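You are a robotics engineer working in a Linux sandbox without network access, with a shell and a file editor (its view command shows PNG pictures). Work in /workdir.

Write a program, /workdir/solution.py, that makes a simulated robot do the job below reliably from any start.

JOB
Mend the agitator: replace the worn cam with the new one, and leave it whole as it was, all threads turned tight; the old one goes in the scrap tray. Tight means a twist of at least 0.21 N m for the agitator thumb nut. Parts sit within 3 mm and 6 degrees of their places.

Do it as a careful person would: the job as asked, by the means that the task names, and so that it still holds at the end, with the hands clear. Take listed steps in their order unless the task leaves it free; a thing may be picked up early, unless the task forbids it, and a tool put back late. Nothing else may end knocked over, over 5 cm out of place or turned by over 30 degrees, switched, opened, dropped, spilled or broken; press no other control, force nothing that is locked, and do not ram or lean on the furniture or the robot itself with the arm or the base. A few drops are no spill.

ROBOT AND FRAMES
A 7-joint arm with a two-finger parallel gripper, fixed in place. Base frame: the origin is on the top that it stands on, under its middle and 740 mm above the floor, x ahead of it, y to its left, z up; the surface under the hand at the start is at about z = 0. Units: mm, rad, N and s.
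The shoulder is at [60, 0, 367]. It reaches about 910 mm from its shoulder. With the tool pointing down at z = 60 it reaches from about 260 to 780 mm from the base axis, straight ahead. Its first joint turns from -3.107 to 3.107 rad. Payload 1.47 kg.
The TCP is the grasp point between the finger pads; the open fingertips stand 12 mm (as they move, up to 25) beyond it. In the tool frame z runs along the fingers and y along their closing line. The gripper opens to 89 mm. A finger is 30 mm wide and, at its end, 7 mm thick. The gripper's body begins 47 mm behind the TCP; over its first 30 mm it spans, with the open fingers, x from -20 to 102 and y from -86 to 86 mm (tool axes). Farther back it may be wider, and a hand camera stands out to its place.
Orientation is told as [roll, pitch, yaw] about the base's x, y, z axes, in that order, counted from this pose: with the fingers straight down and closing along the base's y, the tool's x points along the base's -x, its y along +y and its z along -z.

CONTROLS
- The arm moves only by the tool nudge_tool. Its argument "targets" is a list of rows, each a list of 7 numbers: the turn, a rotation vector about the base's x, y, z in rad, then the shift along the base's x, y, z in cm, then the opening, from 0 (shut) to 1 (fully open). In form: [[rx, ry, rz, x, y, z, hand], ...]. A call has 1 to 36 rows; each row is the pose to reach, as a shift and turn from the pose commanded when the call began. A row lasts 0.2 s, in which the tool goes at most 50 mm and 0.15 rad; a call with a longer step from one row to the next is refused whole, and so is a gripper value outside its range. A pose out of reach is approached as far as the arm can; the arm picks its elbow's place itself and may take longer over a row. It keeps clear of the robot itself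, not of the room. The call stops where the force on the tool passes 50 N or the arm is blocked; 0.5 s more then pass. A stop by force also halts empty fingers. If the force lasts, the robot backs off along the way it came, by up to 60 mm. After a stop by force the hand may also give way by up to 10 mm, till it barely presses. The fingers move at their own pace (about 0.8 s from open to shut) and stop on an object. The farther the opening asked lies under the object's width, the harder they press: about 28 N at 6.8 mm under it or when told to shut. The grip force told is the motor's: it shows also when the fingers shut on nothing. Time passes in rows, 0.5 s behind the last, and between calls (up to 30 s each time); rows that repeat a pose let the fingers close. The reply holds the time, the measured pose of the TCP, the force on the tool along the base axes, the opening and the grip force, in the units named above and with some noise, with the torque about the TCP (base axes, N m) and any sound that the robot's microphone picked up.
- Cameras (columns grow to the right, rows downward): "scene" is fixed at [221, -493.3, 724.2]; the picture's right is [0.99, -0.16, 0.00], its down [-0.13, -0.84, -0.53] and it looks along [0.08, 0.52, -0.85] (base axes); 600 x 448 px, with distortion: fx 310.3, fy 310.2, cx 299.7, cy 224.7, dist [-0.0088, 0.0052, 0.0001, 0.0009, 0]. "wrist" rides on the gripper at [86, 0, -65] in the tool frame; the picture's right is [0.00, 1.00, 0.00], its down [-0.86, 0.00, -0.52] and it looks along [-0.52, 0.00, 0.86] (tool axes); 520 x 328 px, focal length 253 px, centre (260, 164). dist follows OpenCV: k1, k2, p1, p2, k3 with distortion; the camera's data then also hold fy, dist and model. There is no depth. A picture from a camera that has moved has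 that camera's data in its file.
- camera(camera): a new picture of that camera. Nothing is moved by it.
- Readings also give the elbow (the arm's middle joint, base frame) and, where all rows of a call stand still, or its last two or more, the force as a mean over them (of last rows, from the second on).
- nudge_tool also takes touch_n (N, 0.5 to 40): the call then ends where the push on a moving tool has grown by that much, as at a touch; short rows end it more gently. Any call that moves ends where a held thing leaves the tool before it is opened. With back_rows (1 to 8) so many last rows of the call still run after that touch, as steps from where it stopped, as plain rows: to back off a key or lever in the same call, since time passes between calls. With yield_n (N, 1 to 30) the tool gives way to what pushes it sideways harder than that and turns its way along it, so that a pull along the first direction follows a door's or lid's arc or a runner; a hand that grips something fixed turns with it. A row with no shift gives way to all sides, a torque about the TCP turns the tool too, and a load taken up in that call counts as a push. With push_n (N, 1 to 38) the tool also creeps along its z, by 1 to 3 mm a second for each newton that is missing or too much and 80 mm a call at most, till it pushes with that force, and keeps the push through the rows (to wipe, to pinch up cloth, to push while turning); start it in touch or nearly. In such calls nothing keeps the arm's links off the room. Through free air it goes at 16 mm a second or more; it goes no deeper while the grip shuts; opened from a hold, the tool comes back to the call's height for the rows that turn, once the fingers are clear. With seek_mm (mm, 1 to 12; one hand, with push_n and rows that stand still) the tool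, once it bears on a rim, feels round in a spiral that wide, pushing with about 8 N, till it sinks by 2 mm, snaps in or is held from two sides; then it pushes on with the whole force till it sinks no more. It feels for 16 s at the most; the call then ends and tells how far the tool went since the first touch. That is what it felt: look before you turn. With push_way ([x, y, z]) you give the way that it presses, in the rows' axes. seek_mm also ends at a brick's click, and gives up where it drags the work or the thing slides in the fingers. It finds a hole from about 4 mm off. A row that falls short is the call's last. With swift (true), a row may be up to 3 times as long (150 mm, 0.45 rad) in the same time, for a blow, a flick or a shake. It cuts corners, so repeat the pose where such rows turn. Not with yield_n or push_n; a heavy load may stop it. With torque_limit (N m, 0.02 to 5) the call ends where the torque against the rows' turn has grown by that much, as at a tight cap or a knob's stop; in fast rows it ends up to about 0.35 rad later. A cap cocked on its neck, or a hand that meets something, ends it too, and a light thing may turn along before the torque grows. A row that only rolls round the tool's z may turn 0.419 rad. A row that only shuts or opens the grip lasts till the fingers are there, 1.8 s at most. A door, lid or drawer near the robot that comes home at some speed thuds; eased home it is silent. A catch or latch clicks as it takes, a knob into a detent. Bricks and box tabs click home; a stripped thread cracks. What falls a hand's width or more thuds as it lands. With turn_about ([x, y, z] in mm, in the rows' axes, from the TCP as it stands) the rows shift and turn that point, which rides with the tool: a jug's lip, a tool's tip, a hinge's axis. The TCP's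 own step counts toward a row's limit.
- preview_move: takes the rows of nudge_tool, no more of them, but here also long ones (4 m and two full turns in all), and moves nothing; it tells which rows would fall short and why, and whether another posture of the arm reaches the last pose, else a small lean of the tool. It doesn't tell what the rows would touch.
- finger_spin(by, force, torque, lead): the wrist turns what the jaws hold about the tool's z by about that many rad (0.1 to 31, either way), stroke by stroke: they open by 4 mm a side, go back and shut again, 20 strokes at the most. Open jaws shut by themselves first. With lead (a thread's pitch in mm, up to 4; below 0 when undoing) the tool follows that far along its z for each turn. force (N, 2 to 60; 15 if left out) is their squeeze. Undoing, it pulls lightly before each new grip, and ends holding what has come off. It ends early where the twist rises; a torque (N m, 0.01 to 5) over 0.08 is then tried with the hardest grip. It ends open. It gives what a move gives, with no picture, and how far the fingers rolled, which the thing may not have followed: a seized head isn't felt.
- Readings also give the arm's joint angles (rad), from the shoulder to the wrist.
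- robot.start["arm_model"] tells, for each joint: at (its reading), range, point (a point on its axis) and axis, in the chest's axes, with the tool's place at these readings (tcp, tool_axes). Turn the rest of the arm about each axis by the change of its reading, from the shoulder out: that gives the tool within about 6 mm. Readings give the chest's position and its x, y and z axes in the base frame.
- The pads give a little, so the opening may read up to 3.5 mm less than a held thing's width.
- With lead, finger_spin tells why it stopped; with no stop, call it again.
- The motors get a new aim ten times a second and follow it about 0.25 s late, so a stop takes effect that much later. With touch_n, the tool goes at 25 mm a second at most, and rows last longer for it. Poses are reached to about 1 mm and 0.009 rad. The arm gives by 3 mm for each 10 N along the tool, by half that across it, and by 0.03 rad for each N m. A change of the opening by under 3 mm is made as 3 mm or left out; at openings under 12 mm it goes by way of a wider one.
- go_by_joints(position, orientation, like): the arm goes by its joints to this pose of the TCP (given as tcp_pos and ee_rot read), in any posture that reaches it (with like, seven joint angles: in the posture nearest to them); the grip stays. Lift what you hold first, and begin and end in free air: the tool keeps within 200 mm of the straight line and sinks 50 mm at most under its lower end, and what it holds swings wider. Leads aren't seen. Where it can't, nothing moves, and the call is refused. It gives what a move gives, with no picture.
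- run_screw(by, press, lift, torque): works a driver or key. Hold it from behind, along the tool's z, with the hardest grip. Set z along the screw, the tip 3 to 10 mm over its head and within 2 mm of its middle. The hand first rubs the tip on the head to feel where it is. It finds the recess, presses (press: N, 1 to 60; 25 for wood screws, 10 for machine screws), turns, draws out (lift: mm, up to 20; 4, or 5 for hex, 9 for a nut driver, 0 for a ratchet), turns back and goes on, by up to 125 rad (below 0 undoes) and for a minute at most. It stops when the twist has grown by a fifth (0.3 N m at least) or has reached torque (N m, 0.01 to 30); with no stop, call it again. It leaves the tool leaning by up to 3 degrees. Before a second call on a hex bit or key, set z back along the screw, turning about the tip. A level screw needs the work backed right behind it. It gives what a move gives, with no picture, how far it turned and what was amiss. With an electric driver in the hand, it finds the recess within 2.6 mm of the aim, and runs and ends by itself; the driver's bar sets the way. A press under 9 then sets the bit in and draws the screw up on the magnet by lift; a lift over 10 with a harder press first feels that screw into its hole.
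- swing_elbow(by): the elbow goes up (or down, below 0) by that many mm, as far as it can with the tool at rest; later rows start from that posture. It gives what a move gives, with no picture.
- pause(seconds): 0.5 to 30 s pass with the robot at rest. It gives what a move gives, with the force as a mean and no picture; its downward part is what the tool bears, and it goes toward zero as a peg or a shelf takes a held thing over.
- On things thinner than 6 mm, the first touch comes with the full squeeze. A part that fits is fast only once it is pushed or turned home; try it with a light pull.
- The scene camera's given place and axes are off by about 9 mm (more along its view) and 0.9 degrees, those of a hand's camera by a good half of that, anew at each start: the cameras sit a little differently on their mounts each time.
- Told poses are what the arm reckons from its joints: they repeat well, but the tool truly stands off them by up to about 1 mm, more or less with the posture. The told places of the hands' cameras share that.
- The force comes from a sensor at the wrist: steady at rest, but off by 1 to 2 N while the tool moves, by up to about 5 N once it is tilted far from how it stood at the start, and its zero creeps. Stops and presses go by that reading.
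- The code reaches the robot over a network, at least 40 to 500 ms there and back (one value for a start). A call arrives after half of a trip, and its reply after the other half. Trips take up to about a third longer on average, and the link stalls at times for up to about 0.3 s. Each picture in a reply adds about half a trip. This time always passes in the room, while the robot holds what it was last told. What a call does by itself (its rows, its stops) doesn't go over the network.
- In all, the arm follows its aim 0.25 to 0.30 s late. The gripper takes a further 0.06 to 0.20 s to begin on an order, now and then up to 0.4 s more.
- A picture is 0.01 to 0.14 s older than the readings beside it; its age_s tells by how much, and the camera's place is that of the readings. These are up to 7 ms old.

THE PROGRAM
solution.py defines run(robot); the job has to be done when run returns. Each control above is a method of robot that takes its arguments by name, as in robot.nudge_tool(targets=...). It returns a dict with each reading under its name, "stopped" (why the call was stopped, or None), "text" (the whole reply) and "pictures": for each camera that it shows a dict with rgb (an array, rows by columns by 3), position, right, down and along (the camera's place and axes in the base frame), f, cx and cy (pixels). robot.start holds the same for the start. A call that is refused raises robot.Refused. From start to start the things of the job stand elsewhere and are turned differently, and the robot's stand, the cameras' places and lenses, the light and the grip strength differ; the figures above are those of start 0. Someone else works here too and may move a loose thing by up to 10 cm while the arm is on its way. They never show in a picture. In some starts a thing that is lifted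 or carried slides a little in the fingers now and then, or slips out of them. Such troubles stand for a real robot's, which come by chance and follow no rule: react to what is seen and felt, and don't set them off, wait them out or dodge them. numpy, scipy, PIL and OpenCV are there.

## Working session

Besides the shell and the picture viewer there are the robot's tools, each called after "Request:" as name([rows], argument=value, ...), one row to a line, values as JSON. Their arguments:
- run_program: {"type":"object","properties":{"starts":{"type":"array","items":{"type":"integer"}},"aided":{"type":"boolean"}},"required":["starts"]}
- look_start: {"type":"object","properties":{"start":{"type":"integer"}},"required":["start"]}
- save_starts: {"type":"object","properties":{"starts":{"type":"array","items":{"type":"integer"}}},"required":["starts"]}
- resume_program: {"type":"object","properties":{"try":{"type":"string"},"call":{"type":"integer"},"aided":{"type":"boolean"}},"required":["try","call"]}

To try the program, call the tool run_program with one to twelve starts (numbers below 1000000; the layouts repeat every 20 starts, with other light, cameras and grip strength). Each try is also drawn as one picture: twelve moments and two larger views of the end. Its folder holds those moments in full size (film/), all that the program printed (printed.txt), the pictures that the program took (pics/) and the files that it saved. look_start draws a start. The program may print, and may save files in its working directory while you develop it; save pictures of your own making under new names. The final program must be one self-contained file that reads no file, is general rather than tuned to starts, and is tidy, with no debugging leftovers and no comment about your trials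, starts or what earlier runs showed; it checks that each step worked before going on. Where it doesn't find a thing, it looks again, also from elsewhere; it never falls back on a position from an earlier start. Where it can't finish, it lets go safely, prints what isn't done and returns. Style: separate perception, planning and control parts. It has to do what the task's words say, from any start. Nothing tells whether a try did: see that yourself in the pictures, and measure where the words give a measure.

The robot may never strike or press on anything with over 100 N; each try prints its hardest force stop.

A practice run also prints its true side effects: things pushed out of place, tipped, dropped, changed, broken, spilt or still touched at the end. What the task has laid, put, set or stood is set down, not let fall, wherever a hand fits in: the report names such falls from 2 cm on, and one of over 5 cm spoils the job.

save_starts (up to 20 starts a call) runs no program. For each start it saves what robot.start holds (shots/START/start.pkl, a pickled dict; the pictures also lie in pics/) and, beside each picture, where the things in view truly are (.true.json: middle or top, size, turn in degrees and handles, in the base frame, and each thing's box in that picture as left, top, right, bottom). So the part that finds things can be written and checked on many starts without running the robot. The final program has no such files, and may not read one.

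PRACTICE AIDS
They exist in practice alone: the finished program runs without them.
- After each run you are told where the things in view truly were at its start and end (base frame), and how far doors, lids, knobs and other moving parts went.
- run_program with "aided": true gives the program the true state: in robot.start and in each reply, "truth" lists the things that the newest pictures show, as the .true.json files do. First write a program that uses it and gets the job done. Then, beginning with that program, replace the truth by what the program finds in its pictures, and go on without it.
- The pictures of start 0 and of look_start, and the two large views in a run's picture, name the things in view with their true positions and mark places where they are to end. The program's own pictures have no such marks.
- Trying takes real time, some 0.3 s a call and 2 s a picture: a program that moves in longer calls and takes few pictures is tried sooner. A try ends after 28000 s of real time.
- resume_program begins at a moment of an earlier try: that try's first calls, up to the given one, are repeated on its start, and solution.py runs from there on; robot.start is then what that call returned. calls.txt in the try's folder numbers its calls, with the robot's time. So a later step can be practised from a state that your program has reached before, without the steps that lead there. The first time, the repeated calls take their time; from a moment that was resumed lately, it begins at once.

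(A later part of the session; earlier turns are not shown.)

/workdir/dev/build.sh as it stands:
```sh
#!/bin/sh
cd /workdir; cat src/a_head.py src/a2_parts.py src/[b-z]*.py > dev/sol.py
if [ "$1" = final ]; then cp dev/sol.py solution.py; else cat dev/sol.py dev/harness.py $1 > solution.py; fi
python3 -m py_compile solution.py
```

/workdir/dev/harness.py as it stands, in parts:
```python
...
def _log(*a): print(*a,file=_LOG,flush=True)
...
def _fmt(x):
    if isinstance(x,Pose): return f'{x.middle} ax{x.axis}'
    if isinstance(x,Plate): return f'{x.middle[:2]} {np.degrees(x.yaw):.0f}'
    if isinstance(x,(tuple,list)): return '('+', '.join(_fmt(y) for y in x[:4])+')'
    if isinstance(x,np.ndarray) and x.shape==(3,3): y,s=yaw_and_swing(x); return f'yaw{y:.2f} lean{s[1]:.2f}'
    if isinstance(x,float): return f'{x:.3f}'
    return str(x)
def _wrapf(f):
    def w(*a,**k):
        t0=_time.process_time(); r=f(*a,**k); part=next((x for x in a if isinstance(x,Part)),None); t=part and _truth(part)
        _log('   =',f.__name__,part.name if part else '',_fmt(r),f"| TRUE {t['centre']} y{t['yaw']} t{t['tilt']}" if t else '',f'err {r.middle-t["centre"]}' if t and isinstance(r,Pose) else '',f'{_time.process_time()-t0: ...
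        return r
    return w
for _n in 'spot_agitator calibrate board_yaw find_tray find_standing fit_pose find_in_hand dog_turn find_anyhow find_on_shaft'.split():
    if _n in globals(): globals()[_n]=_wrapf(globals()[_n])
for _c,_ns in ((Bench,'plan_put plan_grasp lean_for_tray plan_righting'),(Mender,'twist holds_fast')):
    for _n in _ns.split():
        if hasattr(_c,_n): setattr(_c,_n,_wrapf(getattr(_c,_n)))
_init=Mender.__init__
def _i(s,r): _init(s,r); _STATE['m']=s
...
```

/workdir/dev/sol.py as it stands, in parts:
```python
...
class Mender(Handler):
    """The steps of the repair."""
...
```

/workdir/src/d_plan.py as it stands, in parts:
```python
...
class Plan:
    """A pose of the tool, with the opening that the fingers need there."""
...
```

```bash
cd /workdir && cat src/d_plan.py src/e_arm.py
```

```text
# ======================================================================================
# Planning
# ======================================================================================

CELL = 5.0
TALL = 270.0                  # taken for whatever is neither bare table nor a known thing
STAND_TOP = 100.0             # of the robot's own stand
TOUCHING = 100.0              # the cost from which the hand may touch something
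PUT_MARGIN = 4.0              # a part's setting down is planned this far over its spot
LEANS = np.arange(-6, 10) / 10
CAMERA_IN_TOOL = np.array([87.0, 0.0, -65.0])
CLEAR_SIGHT = unit(np.array([-0.33, 0.0, 1.0]))   # a ray of the hand camera that passes the fingers
HAND_BODY = np.vstack([box((-45, 45), (-55, 55), (-250, -77), 25),
                       box((-22, 60), (-55, 55), (-77, -47), 25),
                       box((-80, -45), (-25, 25), (-140, -85), 20),
                       box((60, 104), (-22, 22), (-95, -47), 12)])


@dataclass
class Plan:
    """A pose of the tool, with the opening that the fingers need there."""
    cost: float
    position: np.ndarray
    axes: np.ndarray
    opening: float


@cache
def hand_points(opening):
    """Points that fill the hand, in the tool frame."""
    return np.vstack(finger_boxes(opening) + [HAND_BODY])


def in_reach(position, axes):
    """Whether the arm reaches a tool pose without being stretched or folded up."""
    flange = position - 247.0 * axes[:, 2] - SHOULDER
    wrist = flange - 76.0 * unit(flange - (flange @ axes[:, 2]) * axes[:, 2])
    return np.linalg.norm(wrist) < 640.0 and min(np.hypot(*flange[:2]), gap(position, SHOULDER) + 50) > 216.0


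def within_reach(position, axes):
    """The nearest position, toward or away from the robot, that is in reach."""
    away = heading(bearing(position)) * (5.0 if gap(position, SHOULDER) < 450 else -5.0)
    tries = (position + k * away for k in range(120))
    return next((point for point in tries if in_reach(point, axes)), position)


def yaws_at(place, phase=None, period=KNURL, play=2.2):
    """The yaws in step with phase that turn the wrist by play at most from its middle, the easiest first."""
    easy = easy_yaw(place)
    first = 0.0 if phase is None else wrap(phase - easy, period)
    rolls = [first + k * period for k in range(-12, 13) if abs(first + k * period) <= play]
    return [easy + roll for roll in sorted(rolls or [first], key=abs)]


def by_its_ends(pose, axes):
    return abs(pose.axis @ axes[:, 1]) > 0.9


def grip_width(part, pose, axes):
    return part.height if by_its_ends(pose, axes) else part.width


def grasp_position(part, pose, axes):
    """The TCP at which the pads hold a part near its top and the fingertips keep off what it rests on."""
    pad = min(part.depth / 2, 8.0)
    middle = pose.middle
    if pose.tilt < 2.0 and not by_its_ends(pose, axes):
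        middle = middle + (part.height / 2 - part.depth + pad) * pose.axis
    floor = max(lowest(part, pose), AUGER_TOP if middle[2] > AUGER_TOP else 0.0) + 1.5
    corner = middle[2] - 15.0 * abs(axes[2, 0]) - pad * abs(axes[2, 2])
    return middle + UP * max(0.0, floor - corner) - axes[:, 2] * (tip_reach(grip_width(part, pose, axes)) - pad)


def gripped(pose, position, axes):
    """A part's pose in the tool frame once the jaws have centred and squared it."""
    grip = pose.into(position, axes)
    kept = np.array([0.0, 1.0, 0.0] if by_its_ends(pose, axes) else [1.0, 0.0, 1.0])
    return Pose(grip.middle * [1, 0, 1], unit(grip.axis * kept))


def upright_lean(grip):
    """The lean of the tool at which a held part stands upright."""
    return np.arctan2(grip.axis[0], -grip.axis[2])


def resting_tilt(part, tilt):
    """The tilt into which a part settles when it is let go: on its foot, its side or its top."""
    topple = np.arctan2(part.foot_radius, part.height / 2)
    return 0.0 if tilt < topple else np.pi if tilt > np.pi - topple else np.pi / 2


def settled(part, pose, floor):
    """How a part comes to rest that is let go in a pose."""
    tilt = resting_tilt(part, pose.tilt) % (np.pi if part.flat else np.inf)
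    axis = np.cos(tilt) * UP + np.sin(tilt) * heading(direction(pose.axis))
    return Pose(pose.middle + UP * (floor - lowest(part, Pose(pose.middle, axis))), axis)


def release_cost(part, grip, lean):
    """How bad it is to let a part go at a lean of the tool: on its foot is best, then on its side."""
    tilt = np.arccos(np.clip(grip.axis[0] * np.sin(lean) - grip.axis[2] * np.cos(lean), -1, 1))
    rest = resting_tilt(part, tilt)
    unsure = resting_tilt(part, tilt - 0.25) != resting_tilt(part, tilt + 0.25)
    wrong = 0.0 if part.flat and rest == np.pi else rest * (0.5 if part is WORN_CAM else 14.0)
    return wrong + 12.0 * abs(tilt - rest) + 30.0 * unsure + abs(lean)


class Bench:
    """What is known of the table and the things on it."""

    def __init__(self, board):
        self.board = board
        self.tray = None
        self.poses = {}
        self.corner = board.middle[:2] - 750.0
        steps = np.arange(301) * CELL
        x, y = np.meshgrid(self.corner[0] + steps, self.corner[1] + steps, indexing="ij")
        self.cells = np.stack([x, y, np.zeros_like(x)], -1)
        self.stand = (np.abs(x) < 140) & (y > -133) & (y < 219)
        self.table = np.ones(x.shape, bool)

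    def set_table(self, bare):
        """The table is what was seen bare, with the low things that stood on it then."""
        table = bare | self.board.covers(self.cells, BOARD_HALF + 25)
        table |= ndimage.binary_dilation(self.stand, iterations=12) & (self.cells[..., 0] > 0)
        if self.tray:
            table |= self.tray.covers(self.cells, TRAY_HALF + 25)
        labels, _ = ndimage.label(~table)
        self.table = table | (np.bincount(labels.ravel())[labels] * CELL ** 2 < 100.0 ** 2)

    def distances(self, place):
        return np.linalg.norm(self.cells[..., :2] - place[:2], axis=-1)

    def lookup(self, grid, points):
        index = np.clip(np.round((points[..., :2] - self.corner) / CELL).astype(int), 0, len(grid) - 1)
        return grid[index[..., 0], index[..., 1]]

    def on_shaft(self, part):
        middle = self.poses[part].middle
        return gap(middle, self.board.middle) < AUGER_RADIUS + part.radius and middle[2] > AUGER_FOOT

    def in_tray(self, part):
        pose = self.poses[part]
        return self.tray.covers(outline(part, pose), TRAY_HALF + 2).all() and lowest(part, pose) < TRAY_FLOOR + 6

    def ground(self):
        """The height of what a loose part would lie on, for each cell."""
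        radius = self.distances(self.board.middle)
        on_fin = np.abs(np.diff(np.abs(self.board.local(self.cells))))[..., 0] < CELL
        heights = np.where(self.board.covers(self.cells, BOARD_HALF), BOARD_TOP, STAND_TOP * self.stand)
        skirt = np.interp(radius, [AUGER_RADIUS, SKIRT_RADIUS], [36.0, SKIRT_EDGE], AUGER_TOP, 0.0)
        fins = np.interp(radius, [AUGER_RADIUS, SKIRT_RADIUS], [68.0, 34.0], 0.0, 0.0) * on_fin
        heights = np.maximum.reduce([heights, skirt, fins])
        if self.tray:
            heights[self.tray.covers(self.cells, TRAY_HALF + 2)] = TRAY_RIM
            heights[self.tray.covers(self.cells, TRAY_HALF - 4)] = TRAY_FLOOR
        return heights

    def heights(self, without=None, unknown=TALL):
        """The height of what stands on each cell."""
        heights = np.where(self.table | self.stand, self.ground(), unknown)
        heights[self.distances(SHOULDER) < 85] = SHOULDER[2]
        for part, pose in self.poses.items():
            if part is not without:
                rims = outline(part, pose)
                near = self.distances(pose.middle) < max(gap(point, pose.middle) for point in rims) + 2
                heights[near] = np.maximum(heights[near], rims[:, 2].max())
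        return heights

    def surface(self):
        return self.cells + self.heights(unknown=0.0)[..., None] * UP

    def crowding(self, without):
        """A function that tells how near the hand comes to things in a plan; 0 is roomy."""
        heights = self.heights(without)
        grown = [(ndimage.maximum_filter(heights, cells), weight)
                 for cells, weight in ((1, TOUCHING), (3, TOUCHING), (7, 3.0), (13, 1.0))]

        def cost(plan):
            points = plan.position + hand_points(plan.opening) @ plan.axes.T
            depths = [(np.maximum(self.lookup(grid, points) - points[:, 2], 0), weight) for grid, weight in grown]
            return sum(weight * (1 + np.sqrt(depth.mean())) for depth, weight in depths if depth.any())
        return cost

    def ranked(self, plans, without):
        """The plans that are in reach, from above too, with their crowding added; the best first."""
        crowding = self.crowding(without)
        plans = [replace(plan, cost=plan.cost + crowding(plan)) for plan in plans
                 if in_reach(plan.position, plan.axes) and in_reach(plan.position + 50 * UP, plan.axes)]
        return sorted(plans, key=lambda plan: plan.cost)

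    def hover(self, plan, without, least):
        """The TCP straight over a plan's, by least or more, at which the hand is clear of everything."""
        crowding = self.crowding(without)
        tries = [replace(plan, position=plan.position + rise * UP) for rise in np.arange(least, 320.0, 10.0)]
        tries = [higher for higher in tries if in_reach(higher.position, plan.axes)] or tries[:1]
        return next((higher for higher in tries if crowding(higher) < TOUCHING), tries[-1]).position

    def travel_height(self, way, hand, held):
        """The TCP's height at which points of the hand pass over everything, along a way of tool poses."""
        heights = np.where(self.stand, STAND_TOP, np.maximum(self.heights(held), CUP.height))
        heights = ndimage.maximum_filter(np.maximum(heights, STUD_TOP * (self.distances(self.board.middle) < 10)), 11)
        return 20.0 + max((self.lookup(heights, position + hand @ axes.T) - hand @ axes[2]).max()
                          for position, axes in way)

    def stack_top(self, without):
        """The height of the stud, or of the parts on it."""
        return max([STUD_TOP] + [pose.middle[2] + part.height / 2 for part, pose in self.poses.items()
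                                 if part is not without and self.on_shaft(part)])

    def parking_spots(self, part, avoid=()):
        """Free places on the table for a part, as (cost, place), the best first."""
        heights = self.heights(part)
        room = ndimage.distance_transform_edt(heights == 0) * CELL
        headroom = ndimage.distance_transform_edt(heights < 70) * CELL
        reach = self.distances(SHOULDER)
        cost = (self.distances(self.board.middle) + 3 * np.maximum(0, 75 - room) + 2 * np.maximum(0, 150 - headroom)
                + np.maximum(0, np.abs(reach - 470) - 110)) / 100
        cost[(room < part.radius + 22) | (reach < 290) | (reach > 665)] = np.inf
        for place in avoid:
            cost[self.distances(place) < 70] = np.inf
        spots = []
        while len(spots) < 12 and np.isfinite(cost.min()):
            best = np.unravel_index(np.argmin(cost), cost.shape)
            spots.append((cost[best], self.cells[best]))
            cost[self.distances(self.cells[best]) < 45] = np.inf
        return spots

    def tray_spots(self):
        """Places in the tray, as (cost, place); its middle is best."""
        middle = at_height(self.tray.middle, TRAY_FLOOR)
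        return [(np.linalg.norm(offset / [44, 26, 1]), middle + turn(self.tray.yaw * UP) @ offset)
                for offset in box((-44, 44), (-26, 26), (0, 0), 15)]

    def lookouts(self, first):
        """Places from over which the table is searched, beginning with one of them."""
        around = [place for place in self.board.middle + ring(380.0, 0.0, 7) if self.lookup(self.table, place)]
        return [at_height(first, 0)] + sorted([self.board.middle] + around, key=lambda place: gap(place, first))

    def plan_views(self, place, distance, yaw, held):
        """Plans to see a place from about a distance, at about a yaw."""
        plans = []
        for other in yaws_at(place, yaw, KNURL / 2, 2.4):
            for lean in (0.0, -0.3, 0.3, 0.6, 0.9):
                axes = tool_axes(other, lean)
                for farther in (0.0, 50.0, 110.0, 190.0):
                    position = place - axes @ (CAMERA_IN_TOOL + (distance + farther) * CLEAR_SIGHT)
                    plans.append(Plan(abs(wrap(other - yaw)) + 3 * abs(lean) + farther / 70, position, axes, FULL_OPENING))
        return [plan for plan in self.ranked(plans, held) if plan.cost < TOUCHING]

    def plan_puts(self, part, grip, width, spots):
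        """Plans to set a held part down on one of the spots, as nearly on its foot as may be."""
        leans = np.r_[LEANS, np.clip(upright_lean(grip), LEANS[0], LEANS[-1])]
        leans = sorted(leans, key=lambda lean: release_cost(part, grip, lean))[:6] + [0.0]
        plans = []
        for cost, place in spots:
            for yaw in yaws_at(place, period=KNURL / 2, play=2.0):
                for lean in leans:
                    axes = tool_axes(yaw, lean)
                    hanging = grip.out_of(np.zeros(3), axes)
                    effort = cost + release_cost(part, grip, lean) + 0.3 * abs(yaw - easy_yaw(place))
                    position = place - at_height(hanging.middle, lowest(part, hanging))
                    plans.append(Plan(effort, position + PUT_MARGIN * UP, axes, min(width + 12, FULL_OPENING)))
        return [plan for plan in self.ranked(plans, part) if plan.cost < TOUCHING]

    def plan_grasps(self, part, phase=None, least_lean=LEANS[0]):
        """Plans to take a part: with the tool upright if it stands, else so that it can be stood up."""
        pose = self.poses[part]
        if abs(pose.axis[2]) > 0.99:
            yaws = yaws_at(pose.middle, phase)
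        else:
            yaws = yaws_at(pose.middle, direction(pose.axis), KNURL / 2, 2.7)
        plans = []
        for yaw in yaws:
            for lean in LEANS[LEANS >= least_lean]:
                axes = tool_axes(yaw, lean)
                position = grasp_position(part, pose, axes)
                grip = gripped(pose, position, axes)
                askew = np.arccos(min(grip.axis @ (pose.axis @ axes), 1.0))
                if askew > 0.45:
                    continue
                cost = (min(release_cost(part, grip, later) for later in LEANS[1:-1]) + 20 * askew + 2 * abs(lean)
                        + 8 * (pose.upright and lean != 0) + 0.3 * abs(yaw - easy_yaw(pose.middle)))
                plans += [Plan(cost - spare / 10, position, axes, min(grip_width(part, pose, axes) + spare, FULL_OPENING))
                          for spare in (26.0, 10.0)]
        return self.ranked(plans, part)

    def lean_for_tray(self):
        """The least lean of the tool at which it reaches well into the tray."""
        pose = standing(WORN_CAM, self.tray.middle - 15 * heading(bearing(self.tray.middle)), TRAY_FLOOR)
        for lean in LEANS[LEANS >= 0]:
            axes = tool_axes(easy_yaw(pose.middle), lean)
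            if gap(pose.middle, SHOULDER) < 500 or in_reach(grasp_position(WORN_CAM, pose, axes) + 55 * UP, axes):
                break
        return lean


# ======================================================================================
# Control: the arm
# ======================================================================================

STILL = (np.zeros(3), np.zeros(3))


class Arm:
    """Moves the tool, and keeps track of the pose that was last commanded (the aim)."""

    def __init__(self, robot):
        self.robot = robot
        self.reading = robot.start
        self.opening = FULL_OPENING
        self.load = None          # the width of the part that is being carried
        self.heard = ""
        self.aim_here()

    @property
    def position(self):
        return np.array(self.reading["tcp_pos"], float)

    @property
    def axes(self):
        return Rotation.from_euler("xyz", self.reading["ee_rot"]).as_matrix() @ TOOL_DOWN

    @property
    def yaw(self):
        return yaw_and_swing(self.axes)[0]

    @property
    def roll(self):
        """How far the wrist is turned from its middle."""
        joint = self.reading["joint angles"][6]
        return wrap(yaw_and_swing(self.aim_axes)[0] - easy_yaw(self.aim) + joint) - joint

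    @property
    def crooked(self):
        """Whether the elbow has drifted to one side."""
        return abs(self.reading["joint angles"][2]) > 0.4

    @property
    def width(self):
        return self.reading["grip_width"]

    @property
    def fell_short(self):
        return "out of reach" in self.reading["text"]

    def aim_here(self):
        self.aim, self.aim_axes = self.position, self.axes

    def take_reply(self, reply):
        self.reading = reply
        self.heard += f" {reply.get('heard', '')}".rstrip()
        if reply["stopped"] or self.fell_short:
            self.aim_here()
        if self.load is not None and self.width < self.load - 5.0:
            self.load = None
            raise Trouble("a part slipped out of the fingers")

    def rows(self, steps):
        return [[*map(float, spin), *map(float, shift / 10), float(self.opening / FULL_OPENING)] for spin, shift in steps]

    def steps_to(self, poses):
        return [(turn_vector(axes @ self.aim_axes.T), position - self.aim) for position, axes in poses]

    def send(self, steps, **options):
        """Run steps of (turn, shift) from the aim; tell whether the call was stopped."""
        reply = self.robot.nudge_tool(targets=self.rows(steps), **options)
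        self.aim, self.aim_axes = self.aim + steps[-1][1], turn(steps[-1][0]) @ self.aim_axes
        self.take_reply(reply)
        return bool(reply["stopped"])

    def can_reach(self, poses):
        return "would fall short" not in self.robot.preview_move(targets=self.rows(self.steps_to(poses)))["text"]

    def path(self, position, axes, step):
        """Poses from the aim to a goal that keep off the robot's column and the wrist's stop."""
        (yaw0, swing0), (yaw1, swing1) = yaw_and_swing(self.aim_axes), yaw_and_swing(axes)
        sweep = wrap(yaw1 - easy_yaw(position)) - self.roll + bearing(position) - bearing(self.aim)
        closest = min(gap(self.aim, SHOULDER), gap(position, SHOULDER), 300.0)

        def point(share):
            straight = self.aim + (position - self.aim) * share
            return straight + heading(bearing(straight)) * max(0.0, closest - gap(straight, SHOULDER))

        length = 20 * np.linalg.norm(np.diff([point(k / 20) for k in range(21)], axis=0), axis=1).max()
        count = int(np.ceil(max(length / step, (abs(sweep) + np.linalg.norm(swing1 - swing0)) / 0.13, 1)))
        return [(point(share), turn((yaw0 + sweep * share) * UP) @ turn(swing0 + (swing1 - swing0) * share) @ TOOL_DOWN)
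                for share in np.arange(1, count + 1) / count]

    def move(self, position, axes=None, step=40.0):
        """Go through free air to a pose, or as near to it as the arm can."""
        axes = self.aim_axes if axes is None else axes
        while True:
            poses = self.path(position, axes, step)
            if self.send(self.steps_to(poses[:22])):
                raise Trouble(f"the arm was stopped {self.reading['stopped']}")
            if len(poses) <= 22 or self.fell_short:
                break
        self.aim = self.aim + 0.5 * (self.position - self.aim)
        self.aim_axes = turn(0.5 * turn_vector(self.axes @ self.aim_axes.T)) @ self.aim_axes

    def rise(self, height, step=20.0):
        self.move(self.aim + height * UP, step=step)

    def bob(self, height=0.0, still=0):
        """One small step up or down from the aim, with rows at rest after it."""
        return self.send([(np.zeros(3), height * UP)] * (1 + still))

    def settle(self, position, axes, tolerance):
        """Go to a pose and correct it by the readings."""
        self.move(position, axes, step=25.0)
        for gain in (0.8, 0.7, 0.6, 0.5, 0.5):
            error, twist = position - self.position, turn_vector(axes @ self.axes.T)
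            if np.hypot(*error[:2]) < tolerance and abs(error[2]) < 1.0 and np.linalg.norm(twist) < 0.01:
                return
            self.send([(gain * twist, gain * error)])
        if np.linalg.norm(position - self.position) > 3.0:
            raise Trouble("the arm does not reach its aim")

    def lower(self, z, step=1.0, touch=3.0):
        """Go straight down to a height or to a touch; tell whether there was a touch."""
        for _ in range(8):
            drop = min(self.position[2] - z, 36 * step)
            if drop < 0.8:
                break
            count = min(int(np.ceil(drop / step)), 36)
            if self.send([(np.zeros(3), -UP * drop * (k + 1) / count) for k in range(count)], touch_n=touch):
                return True
        return False

    def push(self, force, rows, **options):
        """Press along the fingers with a force, and keep pressing."""
        self.send([STILL] * rows, push_n=force, **options)

    def relax(self):
        """Let the aim come up till the tool no longer presses."""
        for _ in range(4):
            if self.reading["force"][2] < 2.5:
                break
            self.bob(0.33 * self.reading["force"][2])
        self.aim_here()

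    def screw(self, angle, about, step, **options):
        """Turn about an upright axis and follow a right-hand thread; tell whether it was stopped."""
        count = int(np.ceil(abs(angle) / step))
        lever = at_height(self.position - about, 0)
        angles = angle * np.arange(1, count + 1) / count
        return self.send([(a * UP, turn(a * UP) @ lever - lever + UP * PITCH * a / (2 * np.pi)) for a in angles], **options)

    def jaws(self, opening):
        """Drive the fingers to an opening; give the width at which they stand."""
        self.load = None
        self.opening = np.clip(opening, 0.0, FULL_OPENING)
        self.bob(still=1)
        return self.width

    def wait(self, seconds):
        self.take_reply(self.robot.pause(seconds=seconds))

    def straighten(self):
        """Bring the elbow back into the upright plane through the tool, if the robot finds a way."""
        joints = self.reading["joint angles"]
        like = [float(bearing(self.position)), joints[1], 0.0, joints[3], 0.0, joints[5], float(-self.roll)]
        try:
            self.take_reply(self.robot.go_by_joints(position=self.reading["tcp_pos"],
                                                    orientation=self.reading["ee_rot"], like=like))
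        except self.robot.Refused:
            return
        self.aim_here()
```

```bash
cd /workdir && cat src/f_job.py
```

```text
# ======================================================================================
# Control: handling parts
# ======================================================================================

SQUEEZE = 12.0                # the opening asked lies this far under a part's width
ATTEMPTS = 6


class Handler:
    """Looks for parts, takes them, carries them and sets them down."""

    def __init__(self, robot):
        self.robot = robot
        self.arm = Arm(robot)
        self.mount, self.gains = np.zeros(6), np.ones(3)
        self.bench = None
        self.held = None          # the part in the fingers
        self.grip = None          # its pose in the tool frame
        self.grip_yaws = {}       # the yaw at which each part was let go
        self.lost = {}            # where each part that is missing was last
        self.cup_sure = True      # whether it is known which end of the cup is its top

    @property
    def axis(self):
        return self.bench.board.middle

    @property
    def held_pose(self):
        return self.grip.out_of(self.arm.position, self.arm.axes)

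    # ---- moving ----

    def route(self, position, axes, extra=0.0):
        """Poses from over the aim to over a goal, high enough to pass everything between them."""
        arm = self.arm
        way = [(arm.aim, arm.aim_axes)] + arm.path(position, axes, 20.0)
        hand = np.vstack([hand_points(FULL_OPENING), hand_points(20.0)]
                         + ([outline(self.held, self.grip)] if self.held else []))
        height = self.bench.travel_height(way, hand, self.held) + extra
        return [(within_reach(at_height(point, max(point[2], height)), turned), turned) for point, turned in way]

    def travel(self, position, axes):
        """Go to a pose over everything that is in the way."""
        arm = self.arm
        if gap(arm.aim, position) > 25 or np.linalg.norm(turn_vector(axes @ arm.aim_axes.T)) > 0.2:
            tidy = arm.crooked and not self.held and gap(arm.aim, position) > 120
            route = self.route(position, axes, 60.0 * tidy)
            if route[0][0][2] > arm.aim[2] + 4:
                arm.move(*route[0])
            if tidy:
                arm.straighten()
            if route[-1][0][2] > position[2] + 4:
                arm.move(*route[-1])
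                if gap(arm.position, route[-1][0]) > 20:
                    raise Trouble("a place is out of the arm's reach")
        arm.move(position, axes)

    def choose(self, plans, purpose):
        """The first of the ranked plans that the robot says it reaches."""
        for rank in np.unique(1.5 ** np.arange(14) // 1).astype(int):
            for plan in plans[rank - 1:rank]:
                route = self.route(plan.position, plan.axes)
                if self.arm.can_reach(route[::5] + route[-1:] + [(plan.position, plan.axes)]):
                    return plan
        raise Trouble(f"the arm finds no way to {purpose}")

    # ---- looking ----

    def look(self):
        arm = self.arm
        arm.bob()
        picture = Picture(self.robot.camera(camera="wrist")["pictures"]["wrist"], self.mount, self.gains)
        for shape in finger_boxes(arm.width) + ([outline(self.held, self.grip)] if self.held else []):
            picture.hide(arm.position + shape @ arm.axes.T)
        return picture

    def look_at(self, place, distance, yaw=None):
        yaw = easy_yaw(place) if yaw is None else yaw
        plan = self.choose(self.bench.plan_views(place, distance, yaw, self.held), "look at a place")
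        if not self.held:
            self.arm.opening = FULL_OPENING
        self.travel(plan.position, plan.axes)
        return self.look()

    def views_of(self, place, distance):
        """Pictures of a place from three sides; none if the arm cannot bring it into view."""
        if not self.bench.plan_views(place, distance, easy_yaw(place), self.held):
            return []
        side = np.sign(self.arm.roll) or 1.0
        return [self.look_at(place, distance, easy_yaw(place) + side * roll) for roll in (2.0, 0.0, -2.0)]

    def survey(self):
        """Find the agitator, calibrate the hand camera on it and map the table around it."""
        views, self.mount, axis = self.find_agitator()
        self.gains = white_gains(views, axis)
        for view in views:
            view.remount(self.mount)
            view.rebalance(self.gains)
        self.bench = bench = Bench(Plate(axis, board_yaw(views, axis)))
        trays = sorted(filter(None, map(find_tray, views)), key=lambda tray: not tray[1])
        bench.tray = trays[0][0] if trays else None
        bench.set_table(bare_top(views, axis, bench.cells))
        for part in (WORN_CAM, SEAL, NUT, CUP):
            bench.poses[part] = standing(part, axis, part.seat)
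        for place in likely_places(views, NEW_CAM, bench.surface())[:1]:
            bench.poses[NEW_CAM] = standing(NEW_CAM, place, 0.0)

    def find_agitator(self):
        """Views of the agitator, the hand camera's mount and the agitator's axis."""
        arm = self.arm
        pictures = [Picture(shot) for shot in self.robot.start["pictures"].values()]
        for way in sorted((-1.3, -0.65, 0.0, 0.65, 1.3, 0.0), key=lambda way: abs(way - bearing(arm.position))):
            guess = spot_agitator(pictures)
            arm.move(at_height(arm.aim, max(arm.aim[2], 400.0)))
            if guess is not None:
                views = self.circle_around(guess)
                found = calibrate(views, guess)
                if found:
                    return views, *found
            position = at_height(SHOULDER + 420 * heading(way), 460.0)
            arm.move(at_height(arm.aim, 420.0))
            arm.move(position, tool_axes(easy_yaw(position), 0.45))
            pictures = [self.look(), Picture(self.robot.camera(camera="scene")["pictures"]["scene"])]
        raise Trouble("the agitator was not found")

    def circle_around(self, place):
        """Pictures all round from high over a place, then from close over the cup."""
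        arm = self.arm
        side = np.sign(arm.roll) or 1.0
        views = []
        for roll, aside, height in ((2.2, 0, 420), (0.75, 0, 420), (-0.75, 0, 420), (-2.2, 0, 420),
                                    (-1.8, 0, 295), (1.8, 0, 295), (0, -35, 295), (0, 35, 295)):
            axes = tool_axes(easy_yaw(place) + side * roll)
            arm.move(within_reach(at_height(place, height) + aside * axes[:, 1], axes), axes)
            if roll == 0.75 and arm.crooked:
                arm.straighten()
            views.append(self.look())
        return views

    def locate_tray(self):
        """Look at the tray till all of it is seen; if it is not where it was, look around for it."""
        bench = self.bench
        lookouts = bench.lookouts(self.axis)
        while lookouts:
            for _ in range(3 if bench.tray else 0):
                found = find_tray(self.look_at(bench.tray.middle, 400.0))
                if not found:
                    break
                bench.tray, whole = found
                if whole:
                    return
            for bench.tray, whole in filter(None, map(find_tray, self.views_of(lookouts.pop(0), 480.0))):
                if whole:
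                    return
        raise Trouble("the scrap tray was not found")

    def locate(self, part):
        """Make sure where a loose part is: look where it was last, then all around. Give pictures of it."""
        pose = self.bench.poses.get(part)
        pictures = []
        if pose is not None and pose.upright:
            picture = self.look_at(pose.middle, 175.0 + part.height / 2, self.grip_yaws.get(part))
            pictures = [picture] * self.see_standing(picture, part, 50.0)
        elif pose is not None:
            pictures = self.inspect(part, pose.middle, pose.axis)
        pictures = pictures or self.search(part)
        if part is CUP and not self.cup_sure and self.bench.poses[CUP].upright:
            self.check_cup_way_up()
        return pictures

    def see_standing(self, picture, part, reach):
        """Whether a part stands within reach of where it should; its place is noted."""
        seen = find_standing(picture, part, self.bench.poses[part], reach)
        if seen is not None:
            self.bench.poses[part] = seen
        return seen is not None

    def lose(self, part):
        if part in self.bench.poses:
            self.lost[part] = self.bench.poses.pop(part).middle

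    def search(self, part):
        """Look over the table for a missing part, and closely at whatever may be it."""
        self.lose(part)
        tried = []
        for lookout in self.bench.lookouts(self.lost.get(part, self.axis)):
            places = likely_places(self.views_of(lookout, 480.0), part, self.bench.surface())
            known = [pose.middle for other, pose in self.bench.poses.items() if not self.bench.on_shaft(other)]
            fresh = [place for place in places if sum(gap(place, old) < 20 for old in tried + 2 * known) < 2]
            for place in fresh[:3]:
                pictures = self.inspect(part, place, UP)
                if pictures:
                    return pictures
                tried.append(place)
        raise Trouble(f"the {part.name} was not found")

    def inspect(self, part, place, likely_axis):
        """Find how a part lies near a place; give the pictures that show it, if it is there."""
        pictures = self.views_of(place, 170.0 + part.height)
        pose = find_anyhow(pictures, part, place) if pictures else None
        if pose is None:
            return []
        if (part.flat and pose.axis[2] < 0) or (part is CUP and pose.axis @ likely_axis < 0):
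            pose.axis = -pose.axis
        self.cup_sure &= part is not CUP
        self.bench.poses[part] = pose
        self.lost.pop(part, None)
        return pictures

    def feel_cup_floor(self):
        """Put the shut fingers into the standing cup; tell whether they meet its floor where it should be."""
        arm, middle = self.arm, self.bench.poses[CUP].middle
        rim = middle[2] + CUP.height / 2 + tip_reach(0.0)
        plans = [Plan(0.0, at_height(middle, rim + 6), tool_axes(yaw), 0.0) for yaw in yaws_at(middle, arm.yaw)]
        plan = self.choose(self.bench.ranked(plans, CUP), "reach into the softener cup")
        self.travel(plan.position + 20 * UP, plan.axes)
        arm.jaws(0.0)
        arm.settle(plan.position, plan.axes, 0.6)
        arm.lower(rim - CUP_DEPTH - 7, 1.5)
        return abs(arm.position[2] - (rim - CUP_DEPTH)) < 4.0

    def check_cup_way_up(self):
        """Both ends of the cup look alike, but its floor is nearer to its top."""
        pose = self.bench.poses[CUP]
        if in_reach(pose.middle + 150 * UP, tool_axes(easy_yaw(pose.middle))):
            pose.axis = UP if self.feel_cup_floor() else -UP
            self.cup_sure = True
            self.arm.rise(CUP_DEPTH + 25)

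    def check_grip(self):
        """Measure anew how the held part sits in the fingers, if its top faces the camera."""
        arm, picture = self.arm, self.look()
        if -0.3 < upright_lean(self.grip) < 0.75:
            seen = find_in_hand(picture, self.held, self.held_pose, arm.axes[:, 1])
            if seen is not None and np.abs(outline(self.held, seen) - outline(self.held, self.held_pose)).max() > 0.6:
                self.grip = seen.into(arm.position, arm.axes)
        return picture

    # ---- taking and letting go ----

    def reach_round(self, part, plan):
        """From over a part, lower the open fingers round it; tell whether they got there."""
        arm = self.arm
        position = grasp_position(part, self.bench.poses[part], plan.axes)
        arm.settle(at_height(position, arm.aim[2] - 5), plan.axes, 0.5)
        above = arm.aim
        if arm.lower(position[2], 2.5) and arm.position[2] > position[2] + part.depth / 3:
            arm.move(above, step=20.0)
            return False
        return True

    def go_over(self, part, plan):
        """Bring the open fingers to just over a part."""
        self.arm.opening = plan.opening
        top = outline(part, self.bench.poses[part])[:, 2].max()
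        self.travel(self.bench.hover(plan, part, top + 38.0 - plan.position[2]), plan.axes)

    def close_on(self, part):
        arm, pose = self.arm, self.bench.poses[part]
        expected = grip_width(part, pose, arm.axes)
        if not -5.0 < arm.jaws(expected - SQUEEZE) - expected < 4.0:
            self.lose(part)
            raise Trouble(f"the fingers missed the {part.name}")
        self.note_grip(part, pose)

    def note_grip(self, part, pose):
        """Note how a part sits in the fingers while it still rests at the height of pose."""
        arm = self.arm
        grip = gripped(pose, arm.position, arm.axes)
        if pose.upright:
            picture = self.look()
            seen = find_standing(picture, part, grip.out_of(arm.position, arm.axes), 4.0)
            if seen is not None:
                grip = fit_pose([picture], part, seen, 2.0, 0.1, 0.001).into(arm.position, arm.axes)
        self.held, self.grip, arm.load = part, grip, arm.width

    def draw_up(self):
        """Lift the held part slowly off the table, or till it is clear of the shaft."""
        pose = self.held_pose
        clear = self.bench.stack_top(self.held) + 20 if gap(pose.middle, self.axis) < AUGER_RADIUS else 0.0
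        self.arm.rise(max(clear - lowest(self.held, pose), 20.0), 8.0)

    def let_go(self, floor):
        """Open the fingers and lift them off a part that rests at a height."""
        arm, part = self.arm, self.held
        pose = self.bench.poses[part] = settled(part, self.held_pose, floor)
        self.grip_yaws[part], self.held = arm.yaw, None
        arm.jaws(arm.width + 12)
        arm.rise(outline(part, pose)[:, 2].max() + 45.0 - arm.position[2], 15.0)

    def pick_up(self, part, least_lean=LEANS[0]):
        """Take a loose part, however it lies. A last look from just over it shows that it is still there."""
        bench, blocked = self.bench, []
        for _ in range(ATTEMPTS):
            pictures = self.locate(part)
            plans = [plan for plan in bench.plan_grasps(part, self.grip_yaws.get(part), least_lean)
                     if all(np.linalg.norm(plan.axes - axes) > 0.5 for axes in blocked)]
            plan = self.choose(plans, f"take the {part.name}")
            self.go_over(part, plan)
            if bench.poses[part].upright:
                pictures.append(self.look())
                if not self.see_standing(pictures[-1], part, 3.0):
                    self.lose(part)
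                    continue
                bench.poses[part] = fit_pose(pictures, part, bench.poses[part], 3.0, 1.0, 0.001)
            if self.reach_round(part, plan):
                self.close_on(part)
                self.draw_up()
                return
            blocked.append(plan.axes)
        raise Trouble(f"the {part.name} could not be picked up")

    def set_down(self, spots, leeway=8.0):
        """Lower the held part on to one of the spots; tell whether it came to bear there and was let go."""
        arm, part = self.arm, self.held
        plan = self.choose(self.bench.plan_puts(part, self.grip, arm.width, spots), f"set the {part.name} down")
        self.travel(plan.position + 40 * UP, plan.axes)
        self.check_grip()
        floor = spots[0][1][2]
        z = arm.position[2] + floor - lowest(part, self.held_pose)
        if not (arm.lower(z + 6, 5.0, 4.0) or arm.lower(z - leeway)) or arm.position[2] > z + leeway:
            arm.rise(40.0)
            return False
        self.let_go(floor)
        return True

    def park(self):
        """Set the held part down on a free piece of the table, and see that it is there."""
        part, blocked = self.held, []
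        while not self.set_down(self.bench.parking_spots(part, blocked), 8.0 + 3 * len(blocked)):
            blocked.append(self.held_pose.middle)
            if len(blocked) == ATTEMPTS:
                raise Trouble(f"there is no room to set the {part.name} down")
        if self.bench.poses[part].upright and not self.see_standing(self.look(), part, 25.0):
            self.locate(part)

    def fetch(self, part):
        """Take a part squarely from above; one that lies, or is far off, is first stood up nearby."""
        for _ in range(ATTEMPTS):
            self.pick_up(part)
            if self.bench.poses[part].upright and abs(upright_lean(self.grip)) < 0.05:
                return
            self.park()
        raise Trouble(f"the {part.name} cannot be taken squarely")

    def clear_hand(self):
        """After a mishap: set down what is still held, and bring the empty hand up."""
        arm = self.arm
        arm.load = None
        arm.wait(2.0)
        arm.relax()
        if self.held and arm.width < arm.opening + 3.0:
            self.bench.poses[self.held] = self.held_pose
            self.lose(self.held)
            self.held = None
        if self.held:
            arm.load = arm.width
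            self.draw_up()
            self.park()
        elif arm.opening > 0:
            arm.jaws(arm.width + 12)
        arm.rise(50.0)


# ======================================================================================
# Control: the job
# ======================================================================================

STROKE = 6 * KNURL
TIGHT = 0.21                  # N m


class Mender(Handler):
    """The steps of the repair. Each can be begun again after a mishap, with an empty hand."""

    def __init__(self, robot):
        super().__init__(robot)
        self.fitted = {WORN_CAM, SEAL, NUT, CUP}
        self.flats = None         # a yaw at which the jaws sit squarely on the knurled parts
        self.home_yaws = {}       # the yaw at which each part came off
        self.dogs = 0.0           # the direction of the worn cam's dogs

    def persist(self, step):
        """Do a step; after a mishap empty the hand, find what is missing and begin it again."""
        for attempt in range(ATTEMPTS):
            try:
                if attempt:
                    self.clear_hand()
                    for part in list(self.lost):
                        self.locate(part)
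                step()
                return
            except (Trouble, self.robot.Refused) as mishap:
                last = mishap
        raise Trouble(str(last))

    # ---- taking apart ----

    def reach_fitted(self, part, axes):
        plan = Plan(0.0, grasp_position(part, self.bench.poses[part], axes), axes, part.width + 24)
        self.go_over(part, plan)
        if not self.reach_round(part, plan):
            raise Trouble(f"something is in the way of the {part.name}")

    def lift_off(self, part, lean=0.0):
        """Draw a part up off the shaft."""
        if part is NUT:
            self.unscrew_nut()
        else:
            self.reach_fitted(part, tool_axes(yaws_at(self.axis, self.flats)[0], lean))
            self.close_on(part)
        self.fitted.remove(part)
        self.home_yaws[part] = self.arm.yaw
        self.draw_up()

    def remove(self, part):
        """Take a part off the agitator and stand it on the table."""
        if part in self.fitted:
            self.lift_off(part)
        elif self.bench.on_shaft(part):
            self.pick_up(part)
        if self.held:
            self.park()

    def feel_flats(self):
        """Find a yaw at which the jaws close farthest on the nut."""
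        arm = self.arm
        yaws, widths = arm.yaw + KNURL * np.arange(3) / 3, []
        for yaw in yaws:
            arm.move(arm.aim, tool_axes(yaw))
            widths.append(arm.jaws(NUT.width - SQUEEZE))
            arm.jaws(NUT.width + 12)
        wave = np.sum((widths - np.mean(widths)) * np.exp(2j * np.pi * yaws / KNURL))
        return np.angle(-wave) * KNURL / (2 * np.pi)

    def regrip_nut(self, rise, yaw):
        """Open the jaws, turn them to a yaw and grip the nut as if it stood that far over its seat."""
        arm, axes = self.arm, tool_axes(yaw)
        if arm.opening < NUT.width:
            arm.jaws(NUT.width + 12)
        arm.settle(grasp_position(NUT, standing(NUT, self.axis, NUT.seat + rise), axes), axes, 0.6)
        if abs(arm.jaws(NUT.width - SQUEEZE) - NUT.width) > 3.0:
            raise Trouble("the fingers missed the thumb nut")

    def holds_fast(self):
        """Pull lightly on what the fingers grip; if it holds, come back down."""
        arm = self.arm
        before = arm.position[2]
        arm.bob(3.0, still=2)
        if arm.position[2] - before > 1.3:
            return False
        arm.bob(-3.0)
        return True

    def unscrew_nut(self):
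        """Turn the nut back, stroke by stroke, till it follows a light pull."""
        arm = self.arm
        self.reach_fitted(NUT, tool_axes(easy_yaw(self.axis) - STROKE / 2))
        flats = self.feel_flats()
        self.flats = flats if self.flats is None else self.flats
        pose = self.bench.poses[NUT]
        for _ in range(20):
            self.regrip_nut(lowest(NUT, pose) - NUT.seat, yaws_at(self.axis, flats)[0] - STROKE / 2)
            grip = gripped(pose, arm.position, arm.axes)
            if arm.screw(STROKE, self.axis, 0.14):
                raise Trouble("the thumb nut does not turn")
            if not self.holds_fast():
                self.note_grip(NUT, grip.out_of(arm.position, arm.axes))
                return
            pose.middle[2] = min(pose.middle[2] + PITCH * STROKE / (2 * np.pi), STUD_TOP + NUT.height / 2)
        raise Trouble("the thumb nut does not come off")

    def scrap_worn_cam(self):
        """Draw the worn cam off the shaft and lay it in the tray."""
        bench = self.bench
        self.locate_tray()
        for _ in range(ATTEMPTS):
            if WORN_CAM in self.fitted:
                self.lift_off(WORN_CAM, bench.lean_for_tray())
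                self.dogs = dog_turn(self.check_grip(), self.held_pose)
            elif bench.in_tray(WORN_CAM):
                return
            elif not self.held:
                self.pick_up(WORN_CAM, bench.lean_for_tray() or LEANS[0])
            if self.set_down(bench.tray_spots()):
                self.locate(WORN_CAM)
            self.locate_tray()
        raise Trouble("the worn cam could not be laid in the tray")

    # ---- putting together ----

    def hold_over_shaft(self, yaw):
        """Bring the held part upright to just over the shaft; give the TCP's height with it on its seat."""
        arm, part = self.arm, self.held
        foot = self.bench.stack_top(part) + 3
        axes = tool_axes(yaw, upright_lean(self.grip))
        self.travel(standing(part, self.axis, foot + 20).middle - axes @ self.grip.middle, axes)
        self.check_grip()
        axes = tool_axes(yaw, upright_lean(self.grip))
        position = standing(part, self.axis, foot).middle - axes @ self.grip.middle
        arm.settle(position, axes, 0.3)
        return position[2] - foot + part.seat

    def see_seated(self, part):
        """Make sure by a picture that a part sits on its seat."""
        self.bench.poses[part] = seat = standing(part, self.axis, part.seat)
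        seen = find_standing(self.look(), part, seat, 6.0)
        if seen is None or gap(seen.middle, seat.middle) > 2.0:
            pictures = self.inspect(part, seat.middle, UP)
            seen = self.bench.poses[part]
            if not (pictures and seen.upright and np.linalg.norm(seen.middle - seat.middle) < 2.5):
                raise Trouble(f"the {part.name} is not on its seat")

    def slide_on(self, part):
        """Fetch a part and slide it down over the shaft to its seat, turned as it was before."""
        arm = self.arm
        self.fetch(part)
        if part is NEW_CAM:
            dogs = dog_turn(self.check_grip(), self.held_pose)
            self.home_yaws[part] = yaws_at(self.axis, arm.yaw + self.dogs - dogs, np.pi / 2)[0]
        seated = self.hold_over_shaft(self.home_yaws[part])
        for _ in range(4):
            arm.lower(seated - 3, 1.0, 7.0)
            if arm.position[2] < seated + 3.0:
                break
            arm.push(8.0, 4, seek_mm=4.0)
            arm.relax()
        else:
            raise Trouble(f"the {part.name} does not go down to its seat")
        self.let_go(part.seat)
        self.see_seated(part)

    def start_nut(self, yaw):
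        """Set the nut on the stud and turn it till it withstands a light pull."""
        arm = self.arm
        self.fetch(NUT)
        for _ in range(3):
            seated = self.hold_over_shaft(yaw)
            arm.lower(seated + 3, 0.7, 2.5)
            arm.bob(-0.8)
            arm.screw(-STROKE, self.held_pose.middle, 0.14)
            if self.holds_fast():
                self.held, arm.load = None, None
                self.fitted.add(NUT)
                self.bench.poses[NUT] = standing(NUT, self.axis, NUT.seat)
                return
        raise Trouble("the thumb nut does not catch the thread")

    def tighten(self):
        """Turn on in small steps; tell whether the twist has stayed well over what is asked."""
        arm = self.arm
        twists = [0.0]
        for _ in range(24):
            arm.screw(-0.03, self.axis, 0.015)
            twists.append(arm.reading["moment"][2])
            if min(twists[-2:]) > 1.5 * TIGHT and twists[-1] > 1.9 * TIGHT:
                return True
        return np.convolve(twists, np.ones(3) / 3).max() > 1.4 * TIGHT

    def screw_nut(self):
        """Run the nut down, stroke by stroke, and tighten it."""
        arm = self.arm
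        flats = easy_yaw(self.axis) + STROKE / 2
        if NUT in self.fitted:
            self.reach_fitted(NUT, tool_axes(flats))
            flats = self.feel_flats()
        else:
            self.start_nut(flats)
        for _ in range(20):
            self.regrip_nut(0.8, yaws_at(self.axis, flats)[0] + STROKE / 2)
            if arm.screw(-STROKE, self.axis, 0.105, torque_limit=0.18) and self.tighten():
                break
            flats = arm.yaw
        else:
            raise Trouble("the thumb nut does not come tight")
        arm.jaws(NUT.width + 20)
        arm.rise(35.0)
        self.see_seated(NUT)

    def snap_cup(self):
        """Set the cup on, and press on its floor with the shut fingers till it snaps home."""
        arm = self.arm
        arm.heard = ""
        self.slide_on(CUP)
        if not self.feel_cup_floor():
            self.cup_sure = False
            raise Trouble("the fingers do not meet the softener cup's floor")
        for force in (15.0, 23.0, 31.0, 38.0):
            if "snap" not in arm.heard:
                arm.push(force, 7)
        for _ in range(4):
            if "snap" not in arm.heard and arm.reading["force"][2] < 43.0:
                arm.bob(-1.0, still=2)
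        arm.relax()
        arm.rise(CUP_DEPTH + 30, 10.0)
        arm.jaws(FULL_OPENING)
        if "snap" not in arm.heard.split("pop")[-1]:
            raise Trouble("the softener cup did not snap home")
        self.see_seated(CUP)
        arm.rise(50.0)


def run(robot):
    mender = Mender(robot)
    steps = [("find the agitator", mender.survey),
             ("take off the softener cup", lambda: mender.remove(CUP)),
             ("take off the thumb nut", lambda: mender.remove(NUT)),
             ("take off the seal", lambda: mender.remove(SEAL)),
             ("put the worn cam in the scrap tray", mender.scrap_worn_cam),
             ("fit the new cam", lambda: mender.slide_on(NEW_CAM)),
             ("put the seal back", lambda: mender.slide_on(SEAL)),
             ("tighten the thumb nut", mender.screw_nut),
             ("press the softener cup home", mender.snap_cup)]
    for index, (_, step) in enumerate(steps):
        try:
            mender.persist(step)
        except Trouble as trouble:
            with suppress(Trouble, robot.Refused):
                mender.clear_hand()
            print(f"Stopped: {trouble}. Not done: {'; '.join(name for name, _ in steps[index:])}.")
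            return
    print("The agitator is mended.")
```

```bash
cd /workdir && python3 - <<'E'
s=open('dev/harness.py').read()
s=s.replace("""    if isinstance(x,(tuple,list)): return""","""    if isinstance(x,Plan): return f'Plan(c{x.cost:.1f} {x.position} {_fmt(x.axes)} o{x.opening:.0f})'
    if isinstance(x,Picture): return 'pic'
    if isinstance(x,(tuple,list)): return""")
s=s.replace("find_anyhow find_on_shaft'","find_anyhow likely_places'")
s=s.replace("((Bench,'plan_put plan_grasp lean_for_tray plan_righting'),(Mender,'twist holds_fast'))","((Bench,'lean_for_tray'),(Handler,'choose feel_cup_floor'),(Mender,'tighten holds_fast'))")
s=s.replace("_init=Mender.__init__","""_ps=pose_scores
def pose_scores(pictures,part,middles,axes):
    r=_ps(pictures,part,middles,axes)
    if len(middles)==1: _log('   scores',r)
    return r
_ss=standing_scores
def standing_scores(*a):
    r=_ss(*a); _STATE['ss']=r.max(); return r
_init=Mender.__init__""")
s=s.replace("f'{_time.process_time()-t0:.1f}s')","f'{_time.process_time()-t0:.1f}s',f\"sc{_STATE['ss']:.2f}\" if f.__name__=='find_standing' else '')")
open('dev/harness.py','w').write(s)
E
dev/build.sh && cat dev/view.py dev/zoom.py dev/tight.py && python3 -m pyflakes dev/sol.py; nproc
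```

```text
# usage: view.py run out cols scale idx...   (draws the held part's rims as believed, and true poses)
import sys,pickle,cv2,numpy as np
sys.path.insert(0,'/workdir/dev')
from sol import *
def load(run):
    S=pickle.load(open(f'/workdir/runs/{run}/shots.pkl','rb'))
    for s in S: s['pic']['rgb']=cv2.imdecode(s['pic']['rgb'],1)
    return S
if __name__=='__main__':
    S=load(sys.argv[1]); cols=int(sys.argv[3]); sc=float(sys.argv[4]); ims=[]
    for i in sys.argv[5:]:
        s=S[int(i)]; im=cv2.resize(s['pic']['rgb'],(int(520*sc),int(328*sc)),interpolation=cv2.INTER_CUBIC)
        cv2.putText(im,i+' '+s['where'][-45:],(3,12),0,0.4,(255,255,0),1); ims.append(im)
    while len(ims)%cols: ims.append(ims[0]*0)
    cv2.imwrite(sys.argv[2],np.vstack([np.hstack(ims[k:k+cols]) for k in range(0,len(ims),cols)])[...,::-1])
# usage: zoom.py out cols scale run:idx[:part] ...  crops round the held (or true) part with believed rims
import sys
sys.path.insert(0,'/workdir/dev')
from view import *
P={p.name:p for p in (CUP,NUT,SEAL,WORN_CAM,NEW_CAM)}
TN={'softener cup':'softener cup','thumb nut':'agitator thumb nut','seal':'agitator seal','worn cam':'worn cam','new cam':'new cam'}
_c={}
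def shot(run,i):
    if run not in _c: _c[run]=load(run)
    return _c[run][i]
def pic(s): return Picture(s['pic'],s['mount'],s['gains'])
def crop(p,part,pose,sc,half=55,gamma=0.6,draw=True,extra=()):
    c=p.project(pose.middle); 
    k=sc; M=np.array([[k,0,k*(half-c[0])],[0,k,k*(half-c[1])]])
    im=cv2.warpAffine((255*(p.shot['rgb']/255)**gamma).astype(np.uint8),M,(int(2*half*k),int(2*half*k)),flags=cv2.INTER_CUBIC)
    for po,col in ([(pose,(255,0,0))] if draw else [])+[(e,(0,255,255)) for e in extra]:
        r=Rims.of(part,po.axis).facing(p,po.middle)
        for u in r.drawn(p,po.middle)[0]: cv2.circle(im,tuple(np.round(M@[*u,1]).astype(int)),1,col,-1)
    return im
def mont(ims,cols,out):
    while len(ims)%cols: ims.append(ims[0]*0)
    cv2.imwrite(out,np.vstack([np.hstack(ims[k:k+cols]) for k in range(0,len(ims),cols)])[...,::-1])
if __name__=='__main__':
    ims=[]
    for a in sys.argv[4:]:
        run,i=a.split(':'); s=shot(run,int(i)); part=P[s['held']]
        pose=Pose(*s['grip']).out_of(s['pos'],s['axes']); half=110 if part is CUP else 66 if 'cam' in part.name else 44
        ims.append(crop(pic(s),part,pose,float(sys.argv[3])*55/half,half))
    mont(ims,int(sys.argv[2]),sys.argv[1])
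import sys,re
for run in sys.argv[1:]:
    print(run); buf=[]
    for l in open(f'/workdir/runs/{run}/log.txt'):
        m=re.match(r'#(\d+) t\S+ (\S+) p\[(.*?)\] y(\S+) F\[(.*?)\] Mz(\S+) w(\S+)',l)
        if not m or not re.search(r'(^|>)(screw_nut|tighten)',m[2]) or 'fetch' in m[2] or 'settle' in m[2] or 'travel' in m[2]: continue
        if 'twist>' in m[2]: buf.append(m[6]); continue
        if buf: print('      ',' '.join(buf)); buf=[]
        if 'jaws' in m[2] and float(m[7].split('/')[0])>36: continue
        print(m[1],m[2].split('>',1)[-1][-20:],m[3].split()[-1],'y',m[4],'F',m[5],'Mz',m[6],m[7],'STOP' if 'STOP' in l else '')
2
python3.13: No module named pyflakes
```

Request:
run_program(starts=[4], aided=true)

```text
start 4: the program ran to its end; ended at 829 s after 481 calls; force stops 2, the hardest at 317 N; side effects: agitator leaflet is still touched; picture: runs/021_start4/film.png
truly, at the start (base frame, mm): agitator base middle [465.0, 15.0, 86.0], turned -135.0 degrees; agitator auger middle [465.0, 15.0, 131.0], turned -135.0 degrees; new cam middle [309.0, -147.0, 17.0], turned -114.0 degrees; softener cup middle [465.0, 15.0, 214.0], turned -135.0 degrees; scrap top [720.0, 259.0, 4.0], turned -111.0 degrees
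truly, at the end (base frame, mm): agitator base middle [465.0, 16.0, 86.0], turned -135.0 degrees; agitator auger middle [465.0, 16.0, 131.0], turned -135.0 degrees; new cam middle [466.0, 16.0, 173.0], turned -38.0 degrees; agitator seal middle [465.0, 16.0, 195.0], turned -135.0 degrees; agitator thumb nut middle [558.0, 207.0, 7.0], turned -100.0 degrees; softener cup middle [373.0, 186.0, 38.0], turned -104.0 degrees; worn cam middle [721.0, 259.0, 21.0], turned -122.0 degrees; scrap top [720.0, 259.0, 4.0], turned -111.0 degrees; leaflet middle [558.0, -438.0, 133.0], turned -135.0 degrees
Stopped: the arm was stopped stopped in row 3: the force on the tool passed its limit at 50 N (the readings are from after the stop); the commanded pose is now the measured one. Not done: tighten the thumb nut; press the softener cup home.
```

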